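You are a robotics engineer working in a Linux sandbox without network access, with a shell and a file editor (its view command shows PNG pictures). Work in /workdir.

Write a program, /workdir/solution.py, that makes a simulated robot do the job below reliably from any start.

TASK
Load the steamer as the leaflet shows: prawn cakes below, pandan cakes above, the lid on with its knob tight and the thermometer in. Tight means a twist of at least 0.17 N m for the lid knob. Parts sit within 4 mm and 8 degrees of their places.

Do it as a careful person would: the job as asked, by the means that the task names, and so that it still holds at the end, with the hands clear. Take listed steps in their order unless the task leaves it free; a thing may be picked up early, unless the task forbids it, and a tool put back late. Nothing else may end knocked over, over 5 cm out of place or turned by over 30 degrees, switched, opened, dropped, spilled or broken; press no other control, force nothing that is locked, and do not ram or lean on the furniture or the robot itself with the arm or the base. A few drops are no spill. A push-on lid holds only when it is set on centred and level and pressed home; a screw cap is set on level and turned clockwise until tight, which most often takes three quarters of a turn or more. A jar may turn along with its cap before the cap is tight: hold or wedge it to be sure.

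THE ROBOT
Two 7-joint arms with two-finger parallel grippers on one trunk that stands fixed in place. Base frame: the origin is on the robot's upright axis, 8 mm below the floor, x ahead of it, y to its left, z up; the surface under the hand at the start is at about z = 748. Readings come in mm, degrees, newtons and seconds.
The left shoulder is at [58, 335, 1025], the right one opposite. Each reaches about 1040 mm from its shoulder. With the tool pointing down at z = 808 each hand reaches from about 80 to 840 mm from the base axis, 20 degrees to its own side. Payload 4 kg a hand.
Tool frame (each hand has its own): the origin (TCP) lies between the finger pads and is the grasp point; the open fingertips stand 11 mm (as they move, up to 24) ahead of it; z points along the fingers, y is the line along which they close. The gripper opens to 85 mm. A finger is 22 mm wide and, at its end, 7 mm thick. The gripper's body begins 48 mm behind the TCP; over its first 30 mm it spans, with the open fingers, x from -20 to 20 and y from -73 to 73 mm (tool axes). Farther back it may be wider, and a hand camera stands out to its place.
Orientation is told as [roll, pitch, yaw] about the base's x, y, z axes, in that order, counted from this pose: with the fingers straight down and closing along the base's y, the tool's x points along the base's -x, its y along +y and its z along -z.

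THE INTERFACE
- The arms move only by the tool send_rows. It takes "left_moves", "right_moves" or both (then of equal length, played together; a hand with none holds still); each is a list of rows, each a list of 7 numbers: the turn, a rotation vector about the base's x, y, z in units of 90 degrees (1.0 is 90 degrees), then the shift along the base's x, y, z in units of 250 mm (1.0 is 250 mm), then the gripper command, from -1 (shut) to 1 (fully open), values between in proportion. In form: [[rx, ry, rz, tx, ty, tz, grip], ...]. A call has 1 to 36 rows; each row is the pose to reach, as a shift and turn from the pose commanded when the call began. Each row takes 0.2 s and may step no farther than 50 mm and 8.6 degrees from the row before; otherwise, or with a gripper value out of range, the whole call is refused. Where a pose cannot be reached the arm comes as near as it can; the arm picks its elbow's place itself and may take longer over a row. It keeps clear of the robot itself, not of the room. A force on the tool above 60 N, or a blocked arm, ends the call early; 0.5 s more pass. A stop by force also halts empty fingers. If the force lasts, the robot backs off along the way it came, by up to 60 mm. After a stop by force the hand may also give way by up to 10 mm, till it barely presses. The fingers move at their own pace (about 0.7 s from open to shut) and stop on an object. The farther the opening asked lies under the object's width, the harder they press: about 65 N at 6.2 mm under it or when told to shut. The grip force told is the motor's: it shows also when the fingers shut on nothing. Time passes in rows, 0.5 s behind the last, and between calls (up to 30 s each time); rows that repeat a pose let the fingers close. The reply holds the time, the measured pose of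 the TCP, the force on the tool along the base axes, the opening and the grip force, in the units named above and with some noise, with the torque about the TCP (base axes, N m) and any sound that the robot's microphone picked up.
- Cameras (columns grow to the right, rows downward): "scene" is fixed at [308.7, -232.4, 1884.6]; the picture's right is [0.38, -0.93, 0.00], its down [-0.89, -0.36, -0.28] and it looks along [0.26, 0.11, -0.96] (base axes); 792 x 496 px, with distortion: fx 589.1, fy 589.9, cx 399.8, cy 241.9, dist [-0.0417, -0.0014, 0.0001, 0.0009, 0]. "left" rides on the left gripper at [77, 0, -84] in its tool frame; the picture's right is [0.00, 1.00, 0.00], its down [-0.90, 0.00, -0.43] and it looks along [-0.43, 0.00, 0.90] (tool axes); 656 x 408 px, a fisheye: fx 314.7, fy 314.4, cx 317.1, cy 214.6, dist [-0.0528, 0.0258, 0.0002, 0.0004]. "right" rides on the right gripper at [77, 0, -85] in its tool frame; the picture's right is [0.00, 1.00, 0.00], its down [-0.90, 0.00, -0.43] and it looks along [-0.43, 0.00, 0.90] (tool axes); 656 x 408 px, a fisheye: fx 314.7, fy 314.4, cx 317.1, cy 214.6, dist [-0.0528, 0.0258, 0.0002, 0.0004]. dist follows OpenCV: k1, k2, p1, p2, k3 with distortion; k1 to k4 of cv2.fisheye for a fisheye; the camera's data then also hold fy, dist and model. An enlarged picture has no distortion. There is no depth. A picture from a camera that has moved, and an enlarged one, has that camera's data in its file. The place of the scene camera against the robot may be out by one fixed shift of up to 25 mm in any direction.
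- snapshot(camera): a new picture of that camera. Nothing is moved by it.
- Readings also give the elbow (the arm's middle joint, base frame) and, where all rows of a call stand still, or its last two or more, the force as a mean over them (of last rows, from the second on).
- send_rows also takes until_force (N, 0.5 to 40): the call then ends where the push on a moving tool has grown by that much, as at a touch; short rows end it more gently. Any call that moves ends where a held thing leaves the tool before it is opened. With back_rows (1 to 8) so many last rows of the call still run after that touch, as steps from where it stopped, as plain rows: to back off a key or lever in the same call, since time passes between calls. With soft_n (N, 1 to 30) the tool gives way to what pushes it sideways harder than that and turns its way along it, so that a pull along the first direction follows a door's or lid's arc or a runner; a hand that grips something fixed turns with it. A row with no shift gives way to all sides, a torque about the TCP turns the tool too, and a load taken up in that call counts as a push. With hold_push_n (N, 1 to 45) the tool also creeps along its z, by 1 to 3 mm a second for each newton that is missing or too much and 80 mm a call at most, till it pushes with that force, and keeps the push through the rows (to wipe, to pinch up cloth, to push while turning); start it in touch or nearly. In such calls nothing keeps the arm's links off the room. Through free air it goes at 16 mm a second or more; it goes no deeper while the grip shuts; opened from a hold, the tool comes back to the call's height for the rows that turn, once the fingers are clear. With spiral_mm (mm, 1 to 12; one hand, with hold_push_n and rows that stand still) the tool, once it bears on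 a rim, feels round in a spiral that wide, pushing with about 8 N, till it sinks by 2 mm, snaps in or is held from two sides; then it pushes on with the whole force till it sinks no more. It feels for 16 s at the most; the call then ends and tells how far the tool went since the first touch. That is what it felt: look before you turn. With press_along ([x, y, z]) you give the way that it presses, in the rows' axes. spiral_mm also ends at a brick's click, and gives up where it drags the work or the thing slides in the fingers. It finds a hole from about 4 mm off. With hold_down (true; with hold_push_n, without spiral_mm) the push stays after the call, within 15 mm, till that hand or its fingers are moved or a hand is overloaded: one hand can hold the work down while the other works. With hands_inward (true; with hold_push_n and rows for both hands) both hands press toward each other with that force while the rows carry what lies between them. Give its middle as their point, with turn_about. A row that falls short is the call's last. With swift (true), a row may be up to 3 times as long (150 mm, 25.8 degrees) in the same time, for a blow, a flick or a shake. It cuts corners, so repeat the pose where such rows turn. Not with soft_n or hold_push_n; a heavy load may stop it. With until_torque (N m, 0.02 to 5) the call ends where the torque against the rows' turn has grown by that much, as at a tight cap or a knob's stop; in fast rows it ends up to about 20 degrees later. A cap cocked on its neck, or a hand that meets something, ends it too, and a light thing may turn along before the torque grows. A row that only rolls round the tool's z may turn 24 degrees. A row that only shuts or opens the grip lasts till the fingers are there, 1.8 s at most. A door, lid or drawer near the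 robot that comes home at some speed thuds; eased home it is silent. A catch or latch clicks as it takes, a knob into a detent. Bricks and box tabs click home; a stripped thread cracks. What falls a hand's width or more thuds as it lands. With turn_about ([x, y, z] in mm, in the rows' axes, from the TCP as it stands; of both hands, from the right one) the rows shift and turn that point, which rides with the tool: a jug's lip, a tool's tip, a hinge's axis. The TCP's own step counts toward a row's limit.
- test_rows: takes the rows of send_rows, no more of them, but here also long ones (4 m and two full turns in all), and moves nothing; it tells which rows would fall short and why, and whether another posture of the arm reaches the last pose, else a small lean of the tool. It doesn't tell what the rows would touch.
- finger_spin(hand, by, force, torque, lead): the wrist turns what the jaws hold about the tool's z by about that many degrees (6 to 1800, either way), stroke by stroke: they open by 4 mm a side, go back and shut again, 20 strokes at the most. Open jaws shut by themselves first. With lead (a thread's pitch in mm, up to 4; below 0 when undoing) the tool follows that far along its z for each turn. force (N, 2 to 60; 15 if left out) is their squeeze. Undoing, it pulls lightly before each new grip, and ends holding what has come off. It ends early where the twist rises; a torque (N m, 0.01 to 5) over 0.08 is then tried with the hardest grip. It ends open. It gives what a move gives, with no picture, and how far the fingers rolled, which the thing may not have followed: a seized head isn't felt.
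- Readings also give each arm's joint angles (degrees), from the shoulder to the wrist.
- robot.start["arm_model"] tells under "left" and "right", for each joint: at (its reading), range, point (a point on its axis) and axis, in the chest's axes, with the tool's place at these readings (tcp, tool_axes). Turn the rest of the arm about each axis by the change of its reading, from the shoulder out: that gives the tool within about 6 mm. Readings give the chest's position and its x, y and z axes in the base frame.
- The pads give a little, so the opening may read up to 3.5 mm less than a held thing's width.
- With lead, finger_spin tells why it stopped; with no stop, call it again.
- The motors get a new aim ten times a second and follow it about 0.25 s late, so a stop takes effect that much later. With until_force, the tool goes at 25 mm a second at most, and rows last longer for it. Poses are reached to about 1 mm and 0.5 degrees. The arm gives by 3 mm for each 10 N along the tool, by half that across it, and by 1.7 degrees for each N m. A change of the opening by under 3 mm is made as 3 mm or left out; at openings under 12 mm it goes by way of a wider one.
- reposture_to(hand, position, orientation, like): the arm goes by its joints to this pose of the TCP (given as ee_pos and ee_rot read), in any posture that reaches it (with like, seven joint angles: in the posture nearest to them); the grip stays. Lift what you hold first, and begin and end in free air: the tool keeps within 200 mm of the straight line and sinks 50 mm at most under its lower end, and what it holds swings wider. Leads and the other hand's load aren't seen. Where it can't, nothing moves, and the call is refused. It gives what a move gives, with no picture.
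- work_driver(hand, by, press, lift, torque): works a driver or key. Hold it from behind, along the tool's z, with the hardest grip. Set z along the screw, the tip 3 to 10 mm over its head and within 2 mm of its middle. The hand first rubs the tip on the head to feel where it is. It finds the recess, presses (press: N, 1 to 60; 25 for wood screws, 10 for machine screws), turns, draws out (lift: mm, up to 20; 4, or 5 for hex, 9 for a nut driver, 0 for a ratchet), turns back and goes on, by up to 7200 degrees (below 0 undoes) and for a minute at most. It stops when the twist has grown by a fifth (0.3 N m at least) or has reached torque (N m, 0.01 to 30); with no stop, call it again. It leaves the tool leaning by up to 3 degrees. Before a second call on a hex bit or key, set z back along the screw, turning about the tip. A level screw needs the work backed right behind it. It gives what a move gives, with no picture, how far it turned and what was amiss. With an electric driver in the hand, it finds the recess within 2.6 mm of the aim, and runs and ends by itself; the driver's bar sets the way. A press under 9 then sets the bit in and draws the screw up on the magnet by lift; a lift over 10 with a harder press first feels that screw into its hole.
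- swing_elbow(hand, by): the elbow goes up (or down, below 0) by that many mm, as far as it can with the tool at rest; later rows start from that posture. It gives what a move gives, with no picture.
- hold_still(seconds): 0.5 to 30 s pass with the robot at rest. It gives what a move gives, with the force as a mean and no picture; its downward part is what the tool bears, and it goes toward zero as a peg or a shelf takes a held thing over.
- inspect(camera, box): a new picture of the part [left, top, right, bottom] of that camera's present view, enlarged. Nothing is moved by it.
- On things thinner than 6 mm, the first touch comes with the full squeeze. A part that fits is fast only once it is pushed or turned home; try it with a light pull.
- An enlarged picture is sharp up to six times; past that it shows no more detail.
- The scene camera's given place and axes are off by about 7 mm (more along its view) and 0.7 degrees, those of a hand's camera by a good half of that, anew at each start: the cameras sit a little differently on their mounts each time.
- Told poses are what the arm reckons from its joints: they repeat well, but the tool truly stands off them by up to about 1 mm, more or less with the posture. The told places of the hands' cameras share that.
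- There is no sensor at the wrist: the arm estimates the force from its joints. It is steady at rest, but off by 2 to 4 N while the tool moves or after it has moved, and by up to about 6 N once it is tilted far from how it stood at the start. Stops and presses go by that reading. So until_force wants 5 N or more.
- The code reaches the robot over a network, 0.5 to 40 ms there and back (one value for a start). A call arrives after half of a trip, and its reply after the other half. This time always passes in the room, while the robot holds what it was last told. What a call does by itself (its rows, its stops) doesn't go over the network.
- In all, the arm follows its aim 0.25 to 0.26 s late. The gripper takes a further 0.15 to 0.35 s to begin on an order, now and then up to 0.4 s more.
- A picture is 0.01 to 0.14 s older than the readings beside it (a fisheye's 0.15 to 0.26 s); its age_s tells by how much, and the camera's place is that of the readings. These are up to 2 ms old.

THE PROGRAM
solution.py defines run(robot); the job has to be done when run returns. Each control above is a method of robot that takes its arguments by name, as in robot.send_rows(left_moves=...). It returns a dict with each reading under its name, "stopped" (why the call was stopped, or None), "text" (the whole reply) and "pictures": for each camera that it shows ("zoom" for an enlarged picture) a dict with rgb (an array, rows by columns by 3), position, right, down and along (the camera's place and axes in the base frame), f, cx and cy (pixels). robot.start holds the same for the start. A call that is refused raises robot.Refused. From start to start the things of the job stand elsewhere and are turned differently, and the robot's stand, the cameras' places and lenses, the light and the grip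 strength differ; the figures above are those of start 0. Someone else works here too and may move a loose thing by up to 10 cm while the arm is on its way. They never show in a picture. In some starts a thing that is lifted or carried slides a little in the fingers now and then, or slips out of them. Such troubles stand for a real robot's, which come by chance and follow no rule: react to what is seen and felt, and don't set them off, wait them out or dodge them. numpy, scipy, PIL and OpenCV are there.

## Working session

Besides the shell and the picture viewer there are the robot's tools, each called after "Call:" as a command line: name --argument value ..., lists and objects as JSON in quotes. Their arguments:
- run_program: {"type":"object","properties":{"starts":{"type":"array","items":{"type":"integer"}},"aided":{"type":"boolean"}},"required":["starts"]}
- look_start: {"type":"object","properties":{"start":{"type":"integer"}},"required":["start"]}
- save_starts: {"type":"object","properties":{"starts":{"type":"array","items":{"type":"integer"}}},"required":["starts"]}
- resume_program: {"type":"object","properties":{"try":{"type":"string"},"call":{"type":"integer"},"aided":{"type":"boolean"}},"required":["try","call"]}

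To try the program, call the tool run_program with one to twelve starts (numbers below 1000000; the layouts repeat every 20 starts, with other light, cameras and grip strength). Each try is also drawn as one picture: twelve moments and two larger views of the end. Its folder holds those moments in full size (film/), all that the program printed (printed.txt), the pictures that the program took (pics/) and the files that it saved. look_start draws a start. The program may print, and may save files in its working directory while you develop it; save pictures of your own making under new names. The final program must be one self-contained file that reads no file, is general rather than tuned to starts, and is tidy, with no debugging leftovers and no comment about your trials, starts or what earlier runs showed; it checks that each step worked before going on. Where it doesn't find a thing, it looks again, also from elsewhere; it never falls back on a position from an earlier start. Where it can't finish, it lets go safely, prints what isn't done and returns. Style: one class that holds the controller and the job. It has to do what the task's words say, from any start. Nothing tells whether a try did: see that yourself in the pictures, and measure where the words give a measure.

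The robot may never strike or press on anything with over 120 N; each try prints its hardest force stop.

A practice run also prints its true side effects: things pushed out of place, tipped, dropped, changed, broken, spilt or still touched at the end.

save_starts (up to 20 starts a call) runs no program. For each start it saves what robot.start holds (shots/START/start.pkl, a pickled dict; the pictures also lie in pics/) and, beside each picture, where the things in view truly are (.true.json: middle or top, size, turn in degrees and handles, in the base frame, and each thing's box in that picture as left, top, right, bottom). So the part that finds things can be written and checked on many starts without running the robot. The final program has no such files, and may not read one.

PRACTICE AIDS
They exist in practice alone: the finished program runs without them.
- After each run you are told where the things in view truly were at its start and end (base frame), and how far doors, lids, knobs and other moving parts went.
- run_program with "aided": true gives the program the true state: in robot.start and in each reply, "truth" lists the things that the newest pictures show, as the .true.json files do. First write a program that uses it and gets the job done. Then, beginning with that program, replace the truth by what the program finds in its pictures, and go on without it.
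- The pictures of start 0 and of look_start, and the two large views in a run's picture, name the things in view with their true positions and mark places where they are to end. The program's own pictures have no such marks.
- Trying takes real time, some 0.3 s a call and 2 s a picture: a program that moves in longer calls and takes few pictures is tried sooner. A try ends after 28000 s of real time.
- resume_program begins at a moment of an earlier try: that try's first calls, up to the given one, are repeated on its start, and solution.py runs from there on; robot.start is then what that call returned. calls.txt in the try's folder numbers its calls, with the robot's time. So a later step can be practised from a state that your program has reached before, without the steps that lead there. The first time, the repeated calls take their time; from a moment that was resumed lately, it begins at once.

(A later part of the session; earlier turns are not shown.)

```bash
cd /workdir/dev; cat p2.py; cat h.py mk.sh res.py
```

```text
# ---------------------------------------------------------------- finding the parts

def colour(pic, points):
    return np.log(sample(pic["rgb"], project(pic, points))[0] + 8.0)


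def ring_colours(pic, part, *rings):
    return colour(pic, part.at + np.vstack([ring(r, z, 24) for r, z in rings])[:, :3] @ part.axes.T)


def flavour_of(pic, cup):
    """Both kinds have a topping that is redder than the cake; a pandan cake is green."""
    cake = ring_colours(pic, cup, (15, 20.5), (18, 22))
    topping = ring_colours(pic, cup, (4, 23), (7, 23), (8.5, 23)).mean(0) - np.median(cake, 0)
    if topping @ [1, -1, 0] > 0.08:
        return "pandan" if np.percentile(cake @ [-1, 2, -1], 80) - topping @ [0, 1, -1] > 0.27 else "prawn"


def tilts(most, step):
    """Axes that lean toward all sides, about that step apart."""
    return [UPRIGHT] + [turn(tilt * toward(a))
                        for tilt in range(step, most + 1, step) for a in np.arange(0, 360, 60 * step / tilt)]


def leaning(at, radius, steepest):
    """Poses around this point at which a disc has its lowest edge at the point's height."""
    offsets = product((0, 75, -75, 150, -150), repeat=2)
    return [(at + [x, y, radius * norm(axes[:2, 2])], axes) for (x, y), axes in product(offsets, tilts(steepest, 4))]


def lying(at, rests):
    return [(at + Z * z, turn(Z * a) @ turn(Y * tilt))
            for z, tilt in rests for a in np.arange(0, 360, 8 / max(toward(tilt)[1], 0.02))]


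def looks_right(pic, part):
    """A cup that is open toward the camera shows its topping, and the knob is darker than what is around it."""
    if part.shape is FALLEN_CUP:
        turned_away = angle(part.axes[:, 2], pic["position"] - part.at) > 70
        return turned_away or bool(flavour_of(pic, part._replace(at=part.at + part.shape.height * part.axes[:, 2])))
    middle = part._replace(at=part.at + Z * 24 * (part.shape is KNOB), axes=UPRIGHT)
    top, around = (ring_colours(pic, middle, rim)[:, 0] for rim in ((12, 0), (35, -24)))
    return np.percentile(top, 25) < np.median(around)


def locate(pic, shape, at, span, free):
    """A part that rests near this place, however it is turned."""
    if shape is GAUGE:
        return fit(pic, shape, lying(at, shape.rests), span, SLIDE_TURN, tries=6)
    if shape.radius < 50:
        fits = [fit(pic, shape, lying(at, [rest]), span, free, tries=2) for rest in shape.rests]
        fits = fits or [fit(pic, shape, [(at, UPRIGHT)], span, SLIDE)]
        return max((f._replace(score=f.score * looks_right(pic, f)) for f in fits), key=lambda f: f.score)
    heights = range(-24, 25, 3) if free is FREE else [0]
    return fit_turned(pic, shape, [(at + Z * z, UPRIGHT) for z in heights], span, free)


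def is_lid(shape):
    return shape is LID or shape is KNOBBED_LID


def fit_turned(pic, shape, poses, span, free):
    """The best fit of a large part near any of these poses, at any turn about its own axis."""
    if is_lid(shape):
        poses = [(at, tilt @ axes) for at, axes in poses for tilt in tilts(9 * (free is FREE), 3)]
        lid = fit(pic, shape, poses, span, free[:-1], tries=12)
        red = colour(pic, lid.at + ring(56, 34, 360)[:, :3] @ lid.axes.T) @ [1, -1, 0]
        red = uniform_filter1d(red, 15, mode="wrap")
        lid = refine([pic], shape, lid.at, lid.axes @ turn(Z * red.argmax()), free)
        return lid._replace(score=lid.score * (red.max() - np.median(red) > 0.3))
    turns = range(0, shape.period, 1 if shape is POT else 3)
    return fit(pic, shape, [(at, axes @ turn(Z * a)) for at, axes in poses for a in turns], span, free, tries=6)


def distinct(fits, apart):
    """The fits, best first, without those that repeat a better one."""
    kept = []
    for found in sorted(fits, key=lambda f: -f.score):
        if all(norm(flat(found.at - f.at)) + angle(found.axes[:, 2], f.axes[:, 2]) > apart for f in kept):
            kept.append(found)
            yield found


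def locate_askew(pic, shape, poses):
    """A tier or lid that lies roughly at one of these poses and faces the camera. Its rings are sought first."""
    concentric = np.isclose((shape.edges[:, :3] * shape.edges[:, 3:]).sum(1), 0)
    rings = shape._replace(edges=shape.edges[concentric][::2], grain=2.7)
    rough = search(pic, rings, [(at, axes) for at, axes in poses if angle(axes[:, 2], pic["position"] - at) < 58], 45)
    fits = [refine([pic], rings._replace(grain=1.6), f.at, f.axes, SHIFT_TILT) for f in islice(distinct(rough, 8), 50)]
    return fit_turned(pic, shape, [(f.at, f.axes) for f in fits] or poses[:1], 4, FREE)


def triangulate(pics, part):
    """A part that was found in the first picture, fitted to all of them."""
    sight = unit(part.at - pics[0]["position"])
    fits = [refine(pics, part.shape, part.at + d * sight, part.axes, FREE) for d in range(-8, 9, 4)]
    return max(fits, key=lambda f: f.score)


def in_fingers(pic, part):
    """A held part as the picture shows it. It counts as slid only where that fits clearly better."""
    tcp, axes, _ = pic["hand"]
    pads, fits = tcp + 14 * axes[:, 2], []
    twists = range(-4, 5, 2) if part.shape is TIER else [0]
    free = FREE if part.shape is TIER else SHIFT_TILT if part.shape is LID else SHIFT + [4]
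    for nods, slides, span in (([0], (0, -1.5, 1.5), 2.5), (range(-15, 16, 3), range(-6, 10, 3), 8)):
        pivots = turn([nod * axes[:, 1] + twist * axes[:, 2] for nod, twist in product(nods, twists)])
        poses = [(pads + pivot @ (part.at - pads) + slide * axes[:, 2], pivot @ part.axes)
                 for pivot, slide in product(pivots, slides)]
        fits.append(fit(pic, part.shape, poses, span, free, axes, tries=6))
    return max(fits, key=lambda f: f.score - 0.008 * (angle(f.axes[:, 2], part.axes[:, 2]) + norm(f.at - part.at)))


def cup_in_hole(pic, place):
    """The cup at this place, which leans markedly if it has caught on the hole's edge."""
    poses = [(place + Z * (17 + z) - 17 * axes[:, 2], axes) for axes in tilts(40, 5) for z in (0, 3)]
    level, caught = (fit(pic, CUP, some, 9, SHIFT_TILT, tries=8) for some in (poses[:1], poses))
    return max([level] + [caught] * int(tilt_of(caught) > 9), key=lambda f: f.score - 0.004 * tilt_of(f))


def seated(pic, place):
    cup = cup_in_hole(pic, place)
    return cup.score > 0.4 and norm(flat(cup.at - place)) < 4 and tilt_of(cup) < 5 and bool(flavour_of(pic, cup))


def strays_in(tier, above, aslant):
    """The cups that two pictures show in a tier, however they lie: first those on its plate, then those on others."""
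    holes = HOLES @ tier.axes.T
    caught = [cup_in_hole(aslant, place) for place in tier.at + holes + Z * CUP_SEAT]
    caught = [cup._replace(shape=FALLEN_CUP, at=cup.at - FALLEN_CUP.height * cup.axes[:, 2]) for cup in caught]
    for height in (PLATE, PLATE + 18):
        spots = tier.at + Z * height + np.vstack([holes, -holes, 0 * Z])
        cups = caught + [locate(above, FALLEN_CUP, spot, 24, FREE) for spot in spots]
        cups = [triangulate([above, aslant], cup) for cup in cups]
        yield from sorted((cup for cup in cups if cup.score > 0.55), key=lambda f: -f.score)


def clutter_in(pic, z):
    """Points at which the picture shows something on the table, and the middles of small things."""
    view, points, seen = plan_view(pic, z + 15, 1.5)
    field = edge_field(view) * cv2.erode(np.uint8(seen), np.ones((7, 7)))
    strong = cv2.blur(np.float32(abs(field) > 0.06), (4, 4))[::4, ::4] > 0.2
    field /= abs(field) + 0.06
    total, real, imaginary = (cv2.GaussianBlur(v, (0, 0), 9) for v in (abs(field), field.real, field.imag))
    return points[::4, ::4][strong], peaks(total - np.hypot(real, imaginary), points, 35, 0.07)


def candidates(pic, shape, z):
    """Places on the table at which the picture may show this part."""
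    if shape is GAUGE:
        return clutter_in(pic, z)[1] - Z * 15
    if shape.rests:
        return circles(pic, shape.radius - 0.7, z + 14, 0.25) - Z * 14
    radius, _, rim = shape.edges[0, :3]
    return circles(pic, radius + 0.7, z + rim, 0.3)[:4 if radius > 50 else 40] - Z * rim


def leaflets_in(pics, pot):
    """The leaflets that stand at the back of the table."""
    fits = []
    for pic in pics:
        poses = [(np.array([pot[0] + x, pic["position"][1] + y, pot[2]]), turn(Z * a))
                 for x, y, a in product((180, 270), range(-420, 421, 70), range(-8, 9, 2))]
        fits += [refine(pics, LEAFLET, f.at, f.axes, SLIDE_TURN) for f in search(pic, LEAFLET, poses, 70)[:6]]
    return distinct([f for f in fits if f.score * len(pics) > 0.8], 600)


def camera_at(pic, at, axes):
    return {**pic, "position": at, "right": axes[:, 0], "down": axes[:, 1], "along": axes[:, 2]}


def remounted(pic, error):
    """The picture with its camera shifted and turned in its own axes."""
    axes = np.column_stack([pic["right"], pic["down"], pic["along"]])
    return camera_at(pic, pic["position"] + axes @ error[:3], axes @ turn(error[3:6]))


def mount_errors(series):
    """From each camera's views of a tier: how the cameras sit, the table's height, and the misfit that is left."""
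    def holes(at, axes):
        return at + (HOLES + Z * PLATE) @ axes.T

    def misfit(x):
        errors = []
        for views, own in zip(series, x[1:].reshape(-1, 9)):
            true = holes([own[6], own[7], x[0]], turn(Z * own[8]))
            errors.append(own[:6] * np.repeat([0.3 / 4, 0.3 / 0.4], 3))
            for pic, tier in views:
                gaps = project(remounted(pic, own), true) - project(pic, holes(tier.at, tier.axes))
                errors.append(np.r_[gaps.real, gaps.imag] * norm(tier.at - pic["position"]) / pic["f"])
        return np.concatenate(errors)

    tiers = [views[0][1] for views in series]
    guess = [[0] * 6 + [*tier.at[:2], yaw_of(tier)] for tier in tiers]
    best = least_squares(misfit, np.r_[tiers[0].at[2], np.ravel(guess)])
    return best.x[1:].reshape(-1, 9)[:, :6], best.x[0], best.fun.std()


# ---------------------------------------------------------------- the arms

SIDE = {"left": 1, "right": -1}
OTHER = {"left": "right", "right": "left"}
SHOULDER = {hand: np.array([58.0, 335 * side, 1025]) for hand, side in SIDE.items()}
EYE, EYE_AXES = np.array([77.0, 0, -84]), turn(Y * -25.5) @ turn(Z * 90)
ASLANT = (-5, 50)                                 # leans of the hand at which the camera looks down at a slant
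HOME_JOINTS = [0, 20, 0, 85, 0, 75, 0]
# Spots to look down on (x, and y from the pot toward the hand's side), with the camera's heading toward that side.
VANTAGES = {"left": [(650, 260, 0), (440, 290, 80), (400, 100, 0)],
            "right": [(660, 240, 0), (720, 480, 0), (440, 470, 80), (400, 220, 0)]}


def tool(heading, lean=0.0):
    """Tool axes with the camera on the heading's side and the wrist leaning away from that side."""
    return turn(Z * heading) @ turn(Y * -lean) @ np.diag([1.0, -1.0, -1.0])


def coordinates(at, axes, near):
    """A tool pose as position, swing from straight down, and the heading that is nearest to the given one."""
    lean = swing(-Z, axes[:, 2])
    return np.r_[at, lean, near + wrap(bearing(turn(-lean) @ axes[:, 0]) - near)]


def pose_at(stop):
    return stop[:3].copy(), turn(stop[3:6]) @ tool(stop[6])


def waypoints(a, b, shift, twist):
    change = b - a
    rows = max(norm(change[:3]) / shift, (norm(change[3:6]) + abs(change[6])) / twist, 1)
    return list(np.linspace(a, b, int(np.ceil(rows)) + 1)[1:])


def wrist_of(hand, at, axes):
    return at - 310 * axes[:, 2] - SHOULDER[hand]


def overreach(hand, at, axes):
    """The level shift by which a pose lies beyond the arm's reach."""
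    wrist = wrist_of(hand, at, axes)
    return unit(flat(wrist)) * max(0, norm(flat(wrist)) - np.sqrt(720 ** 2 - wrist[2] ** 2))


def excess(value, limit, scale):
    return (max(value - limit, 0) / scale) ** 2


def strain(hand, at, axes):
    """How awkward a pose is for the arm with its elbow up; about 100 at the end of its reach or of a joint."""
    wrist = wrist_of(hand, at, axes)
    reach = norm(wrist)
    fold = np.degrees(np.arccos(min(reach / 820, 1)))
    forearm = turn(unit(np.cross(Z, wrist)) * fold) @ unit(wrist)
    bend, roll = angle(forearm, axes[:, 2]), abs(bearing(forearm @ axes))
    twist = angle(np.cross(Z, wrist), np.cross(forearm, axes[:, 2]))
    elbow_out = -axes[1, 2] * (hand == "left")    # pointing right swings that elbow toward the furniture
    return (excess(reach, 690, 3) + excess(300, reach, 5) + excess(fold + 8, angle(Z, wrist), 2.5)
            + excess(bend, 102, 1.5) + excess(25, bend, 2.5) + excess(twist, 80, 6)
            + excess(roll, 0, 60) + excess(roll, 125, 4) + excess(elbow_out, 0.4, 0.025))


def hand_points(opening):
    """Points on the hand in tool axes, each with the room that it needs; those on the fingers need none."""
    tip, half = fingertip(opening), opening / 2
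    rows = [(x, half + y, tip - z, 0) for x in (-11, 0, 11) for y, z in ((0, 0), (7, 0), (14, 8), (14, 20), (17, 32))]
    rows += [(x, y, z, 4) for x in (-16, 16) for y, z in ((half + 24, tip - 45), (66, -55), (66, -100))]
    rows += [(97, 15, -91, 6), (70, 15, -75, 6), (-55, 25, -90, 6), (85, 50, -145, 10), (105, 45, -200, 10)]
    rows += [(x, -y, z, room) for x, y, z, room in rows]
    line_of_sight = [(25, 0, -18, 1), (48, 0, -47, 1)]
    return np.array(rows + line_of_sight + [(0, 0, -150, 50), (0, 0, -230, 58), (0, 0, -310, 70)])


def gaps_to(points, cylinders, side=1):
    """How far points are from each cylinder; with side -1, from its wall as seen from within."""
    across = cdist(points[:, :2], cylinders[:, :2]) - cylinders[:, 3]
    return np.maximum(side * across, points[:, 2:3] - cylinders[:, 2])


def alike(pose, other):
    """Whether two tool poses put the fingers at much the same places."""
    return norm(pose[0] - other[0]) < 15 and (abs((pose[1] * other[1]).sum(0)) > 0.98).all()


def upward(axes):
    """The steepest way up that keeps a part between the fingers, per mm of rise."""
    up = Z - axes[2, 1] * axes[:, 1]
    return up / up[2]


def grip_pose(shape, at, heading, lean=0, side=1, up=Z):
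    """The tool pose that holds a part which stands at this place, its axis pointing that way."""
    axes, tilt = tool(heading, lean), turn(swing(Z, up))
    pads = side * shape.grip.out * axes[:, 1] + Z * (shape.grip.height + 8 + 9 * abs(axes[2, 0]))
    return at + tilt @ (pads - (fingertip(shape.grip.loose - 10) - 8) * axes[:, 2]), tilt @ axes


def fork_pose(lid, yaw):
    """The tool pose that has the lid's grommet between the fingertips, with the hand leaning away from the knob."""
    axes = tool(yaw, -55)
    return lid + turn(Z * yaw) @ (GROMMET - [1.5, 0, 10]) - axes @ [11, 0, fingertip(18)], axes


# ======== development harness
import sys, time, pickle, traceback
np.set_printoptions(precision=1,suppress=True,linewidth=220)
T0=time.time(); LOG=open('log.txt','w',1); _print=print; S={'n':0,'truth':None,'me':None,'calls':0}
def log(*a): _print('%4.0f %5.0f #%d'%(time.time()-T0,S['me'].readings['time_s'] if S['me'] else 0,S['calls']),*a,file=LOG)
def print(*a): log('PRINT',*a); _print(*a)
NAMES={id(POT):'steamer pot',id(TIER):'steamer tier',id(CUP):'cake',id(LID):'steamer lid',id(KNOBBED_LID):'steamer lid',id(KNOB):'lid knob',id(GAUGE):'thermometer',id(FALLEN_CUP):' cake',id(FALLEN_KNOB):' knob',id(LEAFLET):'leaflet'}
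def versus(f):
    n=NAMES.get(id(f.shape),'?'); c=f.at+f.axes[:,2]*(15 if f.shape is GAUGE else f.shape.height/2+3*(f.shape.height<0))
    L=[t for t in S['truth'] or [] if t['name'].endswith(n)]
    s='%s %s yaw %.1f tilt %.1f score %.2f'%(n,f.at,bearing(f.axes[:,0]),angle(f.axes[:,2],-Z if f.shape is GAUGE else Z),f.score)
    if L:
        t=min(L,key=lambda t:norm(c-t['centre'])); s+=' ERR %s yaw %.1f ttilt %d'%(c-t['centre'],wrap(bearing(f.axes[:,0])-t['yaw'],f.shape.period) if f.shape.period>12 else 0,t['tilt'])
    return s
def wrapf(name):
    g=globals()[name]
    def w(*a,**k):
        r=g(*a,**k); c=sys._getframe(1).f_code.co_name
        if c not in('locate','<listcomp>') or name=='locate': log('   ',name,c,versus(r))
        return r
    globals()[name]=w
wrapf('fit'); wrapf('locate')
class Counted:
    def __init__(s,r): s.r=r; s.start=r.start; s.Refused=r.Refused
    def __getattr__(s,k):
        def f(**kw): S['calls']+=1; return getattr(s.r,k)(**kw)
        return f
class Dev(SteamerLoader):
    def play(s,h,stops,*a,**k):
        f=sys._getframe(1); c=f.f_code.co_name+'<'+f.f_back.f_code.co_name
        try: return super().play(h,stops,*a,**k)
        finally:
            r=s.readings; ex=[l[:160] for l in r['text'].split('\n') if not l.startswith(('stops so','left_','right_','chest','time_s','left joints','right joints','stopped'))]
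            e=coordinates(*s.pose(h),stops[-1][6])-stops[-1]
            log(h[0],c,s.pose(h)[0],'h%.0f l%.0f'%(s.aim[h][6],norm(s.aim[h][3:6])),'e',e[:3],'%.1f'%norm(e[3:]),'F',s.read(h,'contact_force'),'M%.2f'%s.read(h,'moment')[2],'o',r[h+'_opening'],r[h+'_gripper_force'],'j',np.round(r[h+'_joint angles']).astype(int),(r['stopped'] or '')[:110],ex or '',*(['GIVE',(s.pose('right')[0]-s.aim['right'][:3])[:2],s.read('right','contact_force')[0],'S%.0f'%s.screwed] if 'round_knob' in c else []))
    def picture(s,h,*a):
        p=super().picture(h,*a); S['n']+=1; c=sys._getframe(1).f_code.co_name
        q={k:v for k,v in p.items() if k!='rgb'}; q['png']=cv2.imencode('.png',p['rgb'])[1]; q['truth']=S['truth']; q['table']=s.table; q['held']=s.in_hand(h)[1:3] if h in s.held else None; q['top']=s.parts[s.top][1:3] if s.top in s.parts else None
        pickle.dump(q,open('p%03d.pkl'%S['n'],'wb')); log('PIC',S['n'],h,c); return p
    def state(s):
        d={k:v for k,v in s.__dict__.items() if k not in('robot','readings','tier_views')}
        d['parts']={n:(NAMES.get(id(p.shape),'thermometer'),*p[1:]) for n,p in s.parts.items()}; d['lens']={h:{k:v for k,v in s.robot.start['pictures'][h].items() if k!='rgb'} for h in SIDE}; return d
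    def persist(s,step,tries):
        S['step']=S.get('step',-1)+1; pickle.dump((S['calls'],S['step'],s.state()),open('state%d.pkl'%S['step'],'wb'))
        log('STEP',S['step'],getattr(step,'func',step).__name__); r=super().persist(step,tries)
        if S['step']==2:
            log('table',s.table,s.mount,'clutter',len(s.clutter))
            for n,p in s.parts.items(): log('   ',n,p.at,'%.2f'%p.score)
        return r
    def job(s): return super().job()[S.get('step',-1)+1:LAST]
    def let_go(s,h):
        if sys.exc_info()[1]: log('TRACE',[f.name for f in traceback.extract_tb(sys.exc_info()[2])],sys.exc_info()[1])
        return super().let_go(h)
LAST=99; RESUME=None
def run(robot):
    r=Counted(robot)
    for k in('snapshot','inspect'):
        def f(k=k,**kw):
            S['calls']+=1; x=getattr(robot,k)(**kw); S['truth']=x.get('truth'); return x
        setattr(r,k,f)
    me=S['me']=Dev(r)
    if RESUME:
        import base64; R=pickle.loads(base64.b64decode(RESUME))
        S['calls'],step,d=R if isinstance(R,tuple) else R[min(R,key=lambda t:abs(t-robot.start['time_s']))]
        S['step']=step-1; sh={NAMES[id(x)]:x for x in(POT,TIER,CUP,KNOBBED_LID,LID,KNOB,GAUGE,LEAFLET)}
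        r.start=dict(r.start,pictures={h:dict(v,rgb=np.zeros((408,656,3),np.uint8)) for h,v in d.pop('lens').items()})
        d['parts']={n:Found(sh[p[0]],*p[1:]) for n,p in d['parts'].items()}; me.__dict__.update(d)
        if 'last' in d: globals()['LAST']=d['last']
        if 'slipped' in d: h=d['slipped']; me.parts[me.handled]=me.parts[me.handled]._replace(at=me.pose(h)[0]-Z*35); me.let_go(h)
    try: me.run()
    except Exception: log(traceback.format_exc()); raise
    log('END cpu',time.process_time())
#!/bin/bash
# usage: mk.sh [LAST] [statefile]   or   mk.sh final
cd /workdir
cat dev/p1.py dev/p2.py dev/p3.py > dev/sol.py
if [ "$1" = final ]; then cp dev/sol.py solution.py; else
cat dev/sol.py dev/h.py > solution.py
echo "LAST=${1:-99}" >> solution.py
if [ -n "$2" ]; then echo "RESUME='$(base64 -w0 $2)'" >> solution.py; python3 -c "import pickle;print('call',pickle.load(open('$2','rb'))[0])"; fi
fi
python3 -m py_compile solution.py && wc -l dev/sol.py
"""end state per run, from the pictures' truth (aided) """
import sys,glob,re
for run in sys.argv[1:]:
    for d in sorted(glob.glob(f'/workdir/runs/{run}*')):
        step=0; out=[]
        for l in open(d+'/log.txt'):
            if ' STEP ' in l: step=int(l.split('STEP')[1].split()[0])
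            if ' PRINT ' in l: out.append('%d%s %s'%(step,l.split()[2],l.split('PRINT')[1].strip().replace('Setback: ','')[:60]))
        print(d.split('/')[-1],l.split()[:3],*out,sep='; ')
```

```bash
cd /workdir/dev; sed -n 258,266p p3.py; sed -n 1,175p p1.py; cat sub.py
```

```text
        self.look_down(hand, part.at, 230, leans=ASLANT)
        again = fit(self.picture(hand, part.at, 60), shape, [(part.at, part.axes)], 8, SLIDE_TURN)
        return part if again.score > 0.45 and norm(again.at - part.at) < 3 else None

    def look_at_large(self, hand, shape, at, up):
        """A part that rests flat gets the height of its level."""
        middle = at + up * shape.height / 2
        self.look_down(hand, middle, 260, up=up)
        pic = self.picture(hand, middle, 145)
"""Loads the rice cake steamer: two tiers of cakes, the lid, its knob and the thermometer.

Lengths are in mm, angles in degrees, forces in N. A pose is a pair (position, axes).
Parts are found by fitting their outlines to the edges in the hand cameras' pictures.
"""
from collections import namedtuple
from contextlib import suppress
from functools import partial
from itertools import count, islice, product, takewhile

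import cv2
import numpy as np
from scipy.ndimage import maximum_filter1d, uniform_filter1d
from scipy.optimize import least_squares, linear_sum_assignment
from scipy.spatial.distance import cdist
from scipy.spatial.transform import Rotation

X, Y, Z = UPRIGHT = np.eye(3)


# ---------------------------------------------------------------- geometry

def norm(v):
    return np.linalg.norm(v, axis=-1)


def unit(v):
    return v / (norm(v)[..., None] + 1e-12)


def flat(v):
    return v * np.array([1.0, 1.0, 0.0])


def turn(vector):
    return Rotation.from_rotvec(np.array(vector, float), degrees=True).as_matrix()


def turn_of(axes):
    return Rotation.from_matrix(axes).as_rotvec(degrees=True)


def angle(a, b):
    return np.degrees(np.arccos(np.clip(unit(a) @ unit(b), -1, 1)))


def swing(a, b):
    """The rotation vector that takes direction a to direction b."""
    return unit(np.cross(a, b)) * angle(a, b)


def toward(degrees):
    a = np.radians(degrees)
    return np.stack([np.cos(a), np.sin(a), 0 * a], -1)


def bearing(v):
    return np.degrees(np.arctan2(v[1], v[0]))


def wrap(degrees, period=360):
    return (degrees + period / 2) % period - period / 2


# ---------------------------------------------------------------- the parts

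# An upright part's frame stands at the middle of its foot; one that may lie any way has it in its widest piece.
# period: the turn after which it looks the same. edges: rows of a point and its tangent.
# grain: the pixel size at which to search for them. contour: gives the edges that depend on the eye's place.
# bulk: cylinders (x, y, top, radius) for the hands to keep clear of. rests: the heights and tilts at which it may lie.
Shape = namedtuple("Shape", "radius height period edges grain bulk grip contour rests", defaults=[None, None, ()])
# Where the fingertips take a part (height, distance from its axis), and the openings to come, hold and let go with.
Grip = namedtuple("Grip", "height out wide firm loose")
Found = namedtuple("Found", "shape at axes score")


def tilt_of(part):
    return angle(part.axes[:, 2], Z)


def levelled(axes, up=Z):
    return turn(swing(axes[:, 2], up)) @ axes


def yaw_of(part):
    return bearing(levelled(part.axes)[:, 0])


def ring(radius, z, points, middle=0 * Z):
    a = np.arange(points) * 360 / points
    return np.hstack([middle + radius * toward(a) + Z * z, toward(a + 90)])


def line(a, b, points):
    return np.hstack([np.linspace(a, b, points), np.tile(unit(np.subtract(b, a)), (points, 1))])


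def belly(eye, radius, z, bend, points):
    """The outline of a rounded underside: a tube of radius bend that runs round a ring."""
    rows = ring(radius, z, points)
    out, away = unit(flat(rows[:, :3])), eye - rows[:, :3]
    sight = (away * out).sum(1) + 1j * away[:, 2]
    slope = np.angle(sight) - np.sign(sight.imag) * np.arccos(np.minimum(bend / abs(sight), 1))
    rows[:, :3] += bend * (out * np.cos(slope)[:, None] + Z * np.sin(slope)[:, None])
    return rows[slope < -0.1 * (eye[2] > z)]


def cup_contour(eye):
    cake = ring(21.1, 20, 24)
    at_rim = cake[:, :3] + (eye - cake[:, :3]) * 6 / (eye[2] - 20)
    return np.vstack([belly(eye, 12.4, 14.2, 11.1, 60), cake[norm(flat(at_rim)) < 20.5]])


def gauge_contour(eye):
    dial, stem, side = (17, -5, 6), (2, 6, 33), unit(np.cross(Z, eye))
    face = [ring(1.3, -7, 12), ring(14.75, -6, 48), ring(16, -6, 36)] if angle(eye, -Z) < 70 else []
    flanks = [line(s * r * side + Z * low, s * r * side + Z * high, (high - low) // 2)
              for r, low, high in (dial, stem) for s in (1, -1)]
    rows = np.vstack([ring(17, -5, 36), ring(17, 6, 36), *face, *flanks])
    rows = unhidden(eye, [(17, -5), (17, 6), (2, 6), (2, 33)], rows)
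    return rows[abs(rows[:, 3:] @ unit(eye)) < 0.96]


def unhidden(eye, profile, rows):
    """The edges that are not behind a round part with this profile of corners (radius, z)."""
    radii, heights = np.transpose(profile)
    way = rows[:, None, :3] + unit(eye - rows[:, None, :3]) * np.geomspace(1, 50, 16)[:, None]
    return rows[(norm(way[..., :2]) > np.interp(way[..., 2], heights, radii, 0, 0) - 0.1).all(1)]


def turned_contour(eye, profile, marks):
    """The outline of a round part from any side and the rings that mark it, in even steps as they are seen."""
    radii, heights = np.transpose(profile)
    at_eye = radii[1:] + np.diff(radii) / np.diff(heights) * (eye[2] - heights[1:])
    facing = np.degrees(np.arccos(np.clip(at_eye / (norm(eye[:2]) + 1e-9), -1, 1)))
    rows = [ring(r, z, int(6 * r)) for r, z in marks]
    for (r, z), below, above in zip(profile[1:], facing, facing[1:]):
        corner = ring(r, z, int(6 * r))
        around = angle(flat(corner[:, :3]), flat(eye))
        rows.append(corner[(around < below) != (around < above)])
    for k, side in product(np.flatnonzero(facing % 180), (1, -1)):
        a, b = (r * toward(bearing(eye) + side * facing[k]) + Z * z for r, z in profile[k:k + 2])
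        rows.append(line(a, b, int(norm(b - a))))
    rows = np.vstack(rows)
    lengths = np.cumsum(norm(np.cross(rows[:, 3:], unit(eye))))
    return unhidden(eye, profile, rows[np.diff(lengths // 2.5, prepend=0) > 0])


def fallen(shape, profile, marks, angles):
    """A round part that may lie tilted by any of these angles."""
    rests = [((np.array(profile) @ toward(tilt - 90)[:2]).max(), tilt) for tilt in angles]
    contour = partial(turned_contour, profile=profile, marks=[profile[0], profile[-1], *marks])
    return Shape(shape.radius, profile[0][1], period=12, edges=NO_EDGES, grain=0.65,
                 bulk=[(0, 0, 0, shape.radius)], grip=shape.grip, contour=contour, rests=rests)


NO_EDGES = np.zeros((0, 6))
HOLES = 53 * toward(54 + 72 * np.arange(5))
VENTS = [r * toward(a + 72 * k) for k in range(5)
         for r, a in ((20, 0), (20, 36), (40, 18), (52, 18), (64, 18), (76, 13.42), (76, 22.58))]
HANDLE = np.vstack([line([-14, y, 53], [14, y, 53], 8) for y in (116.3, 125.3)]
                   + [line([s * x, 103, 53], [s * (x - 1.1), 113, 53], 8) for x in (20.7, 29.7) for s in (1, -1)])
BOARD = np.array([[0, 210, 0], [0, -210, 0], [134, -210, 265], [134, 210, 265]], float)
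GROMMET = np.array([56.0, 0, 35])
LEVELS = np.array([0, 68, 106, 144])
NESTING, PLATE, CUP_SEAT, KNOB_SEAT = 8, 12.5, 7.5, 44.5
THREAD_TURNS, THREAD_PITCH = 4, 1.0

POT = Shape(97, 76, period=180, grain=0.8,
            edges=np.vstack([ring(92.9, 76, 50), ring(95.1, 76, 50), HANDLE, HANDLE * [1, -1, 1, 1, -1, 1]]),
            bulk=[(0, 0, 76, 97), (0, 100, 58, 30), (0, -100, 58, 30)])
TIER = Shape(97, 46, period=72, grain=0.8,
             edges=np.vstack([ring(92.9, 46, 50), ring(95.1, 46, 50), *(ring(17, PLATE, 24, hole) for hole in HOLES),
                              *(ring(1.8, PLATE, 4, vent) for vent in VENTS)]),
             bulk=[(0, 0, 46, 97)], grip=Grip(24, 94, 25, 0, 20))
def sub(f,a,b,n=1):
    f='/workdir/dev/'+f+'.py'; s=open(f).read(); assert s.count(a)==n,(f,a,s.count(a)); open(f,'w').write(s.replace(a,b))
def between(f,a,z,b):
    """replace from start of a up to (not including) z"""
    f='/workdir/dev/'+f+'.py'; s=open(f).read(); assert s.count(a)==1,(f,a,s.count(a)); i=s.index(a); j=s.index(z,i+len(a)); open(f,'w').write(s[:i]+b+s[j:])
```

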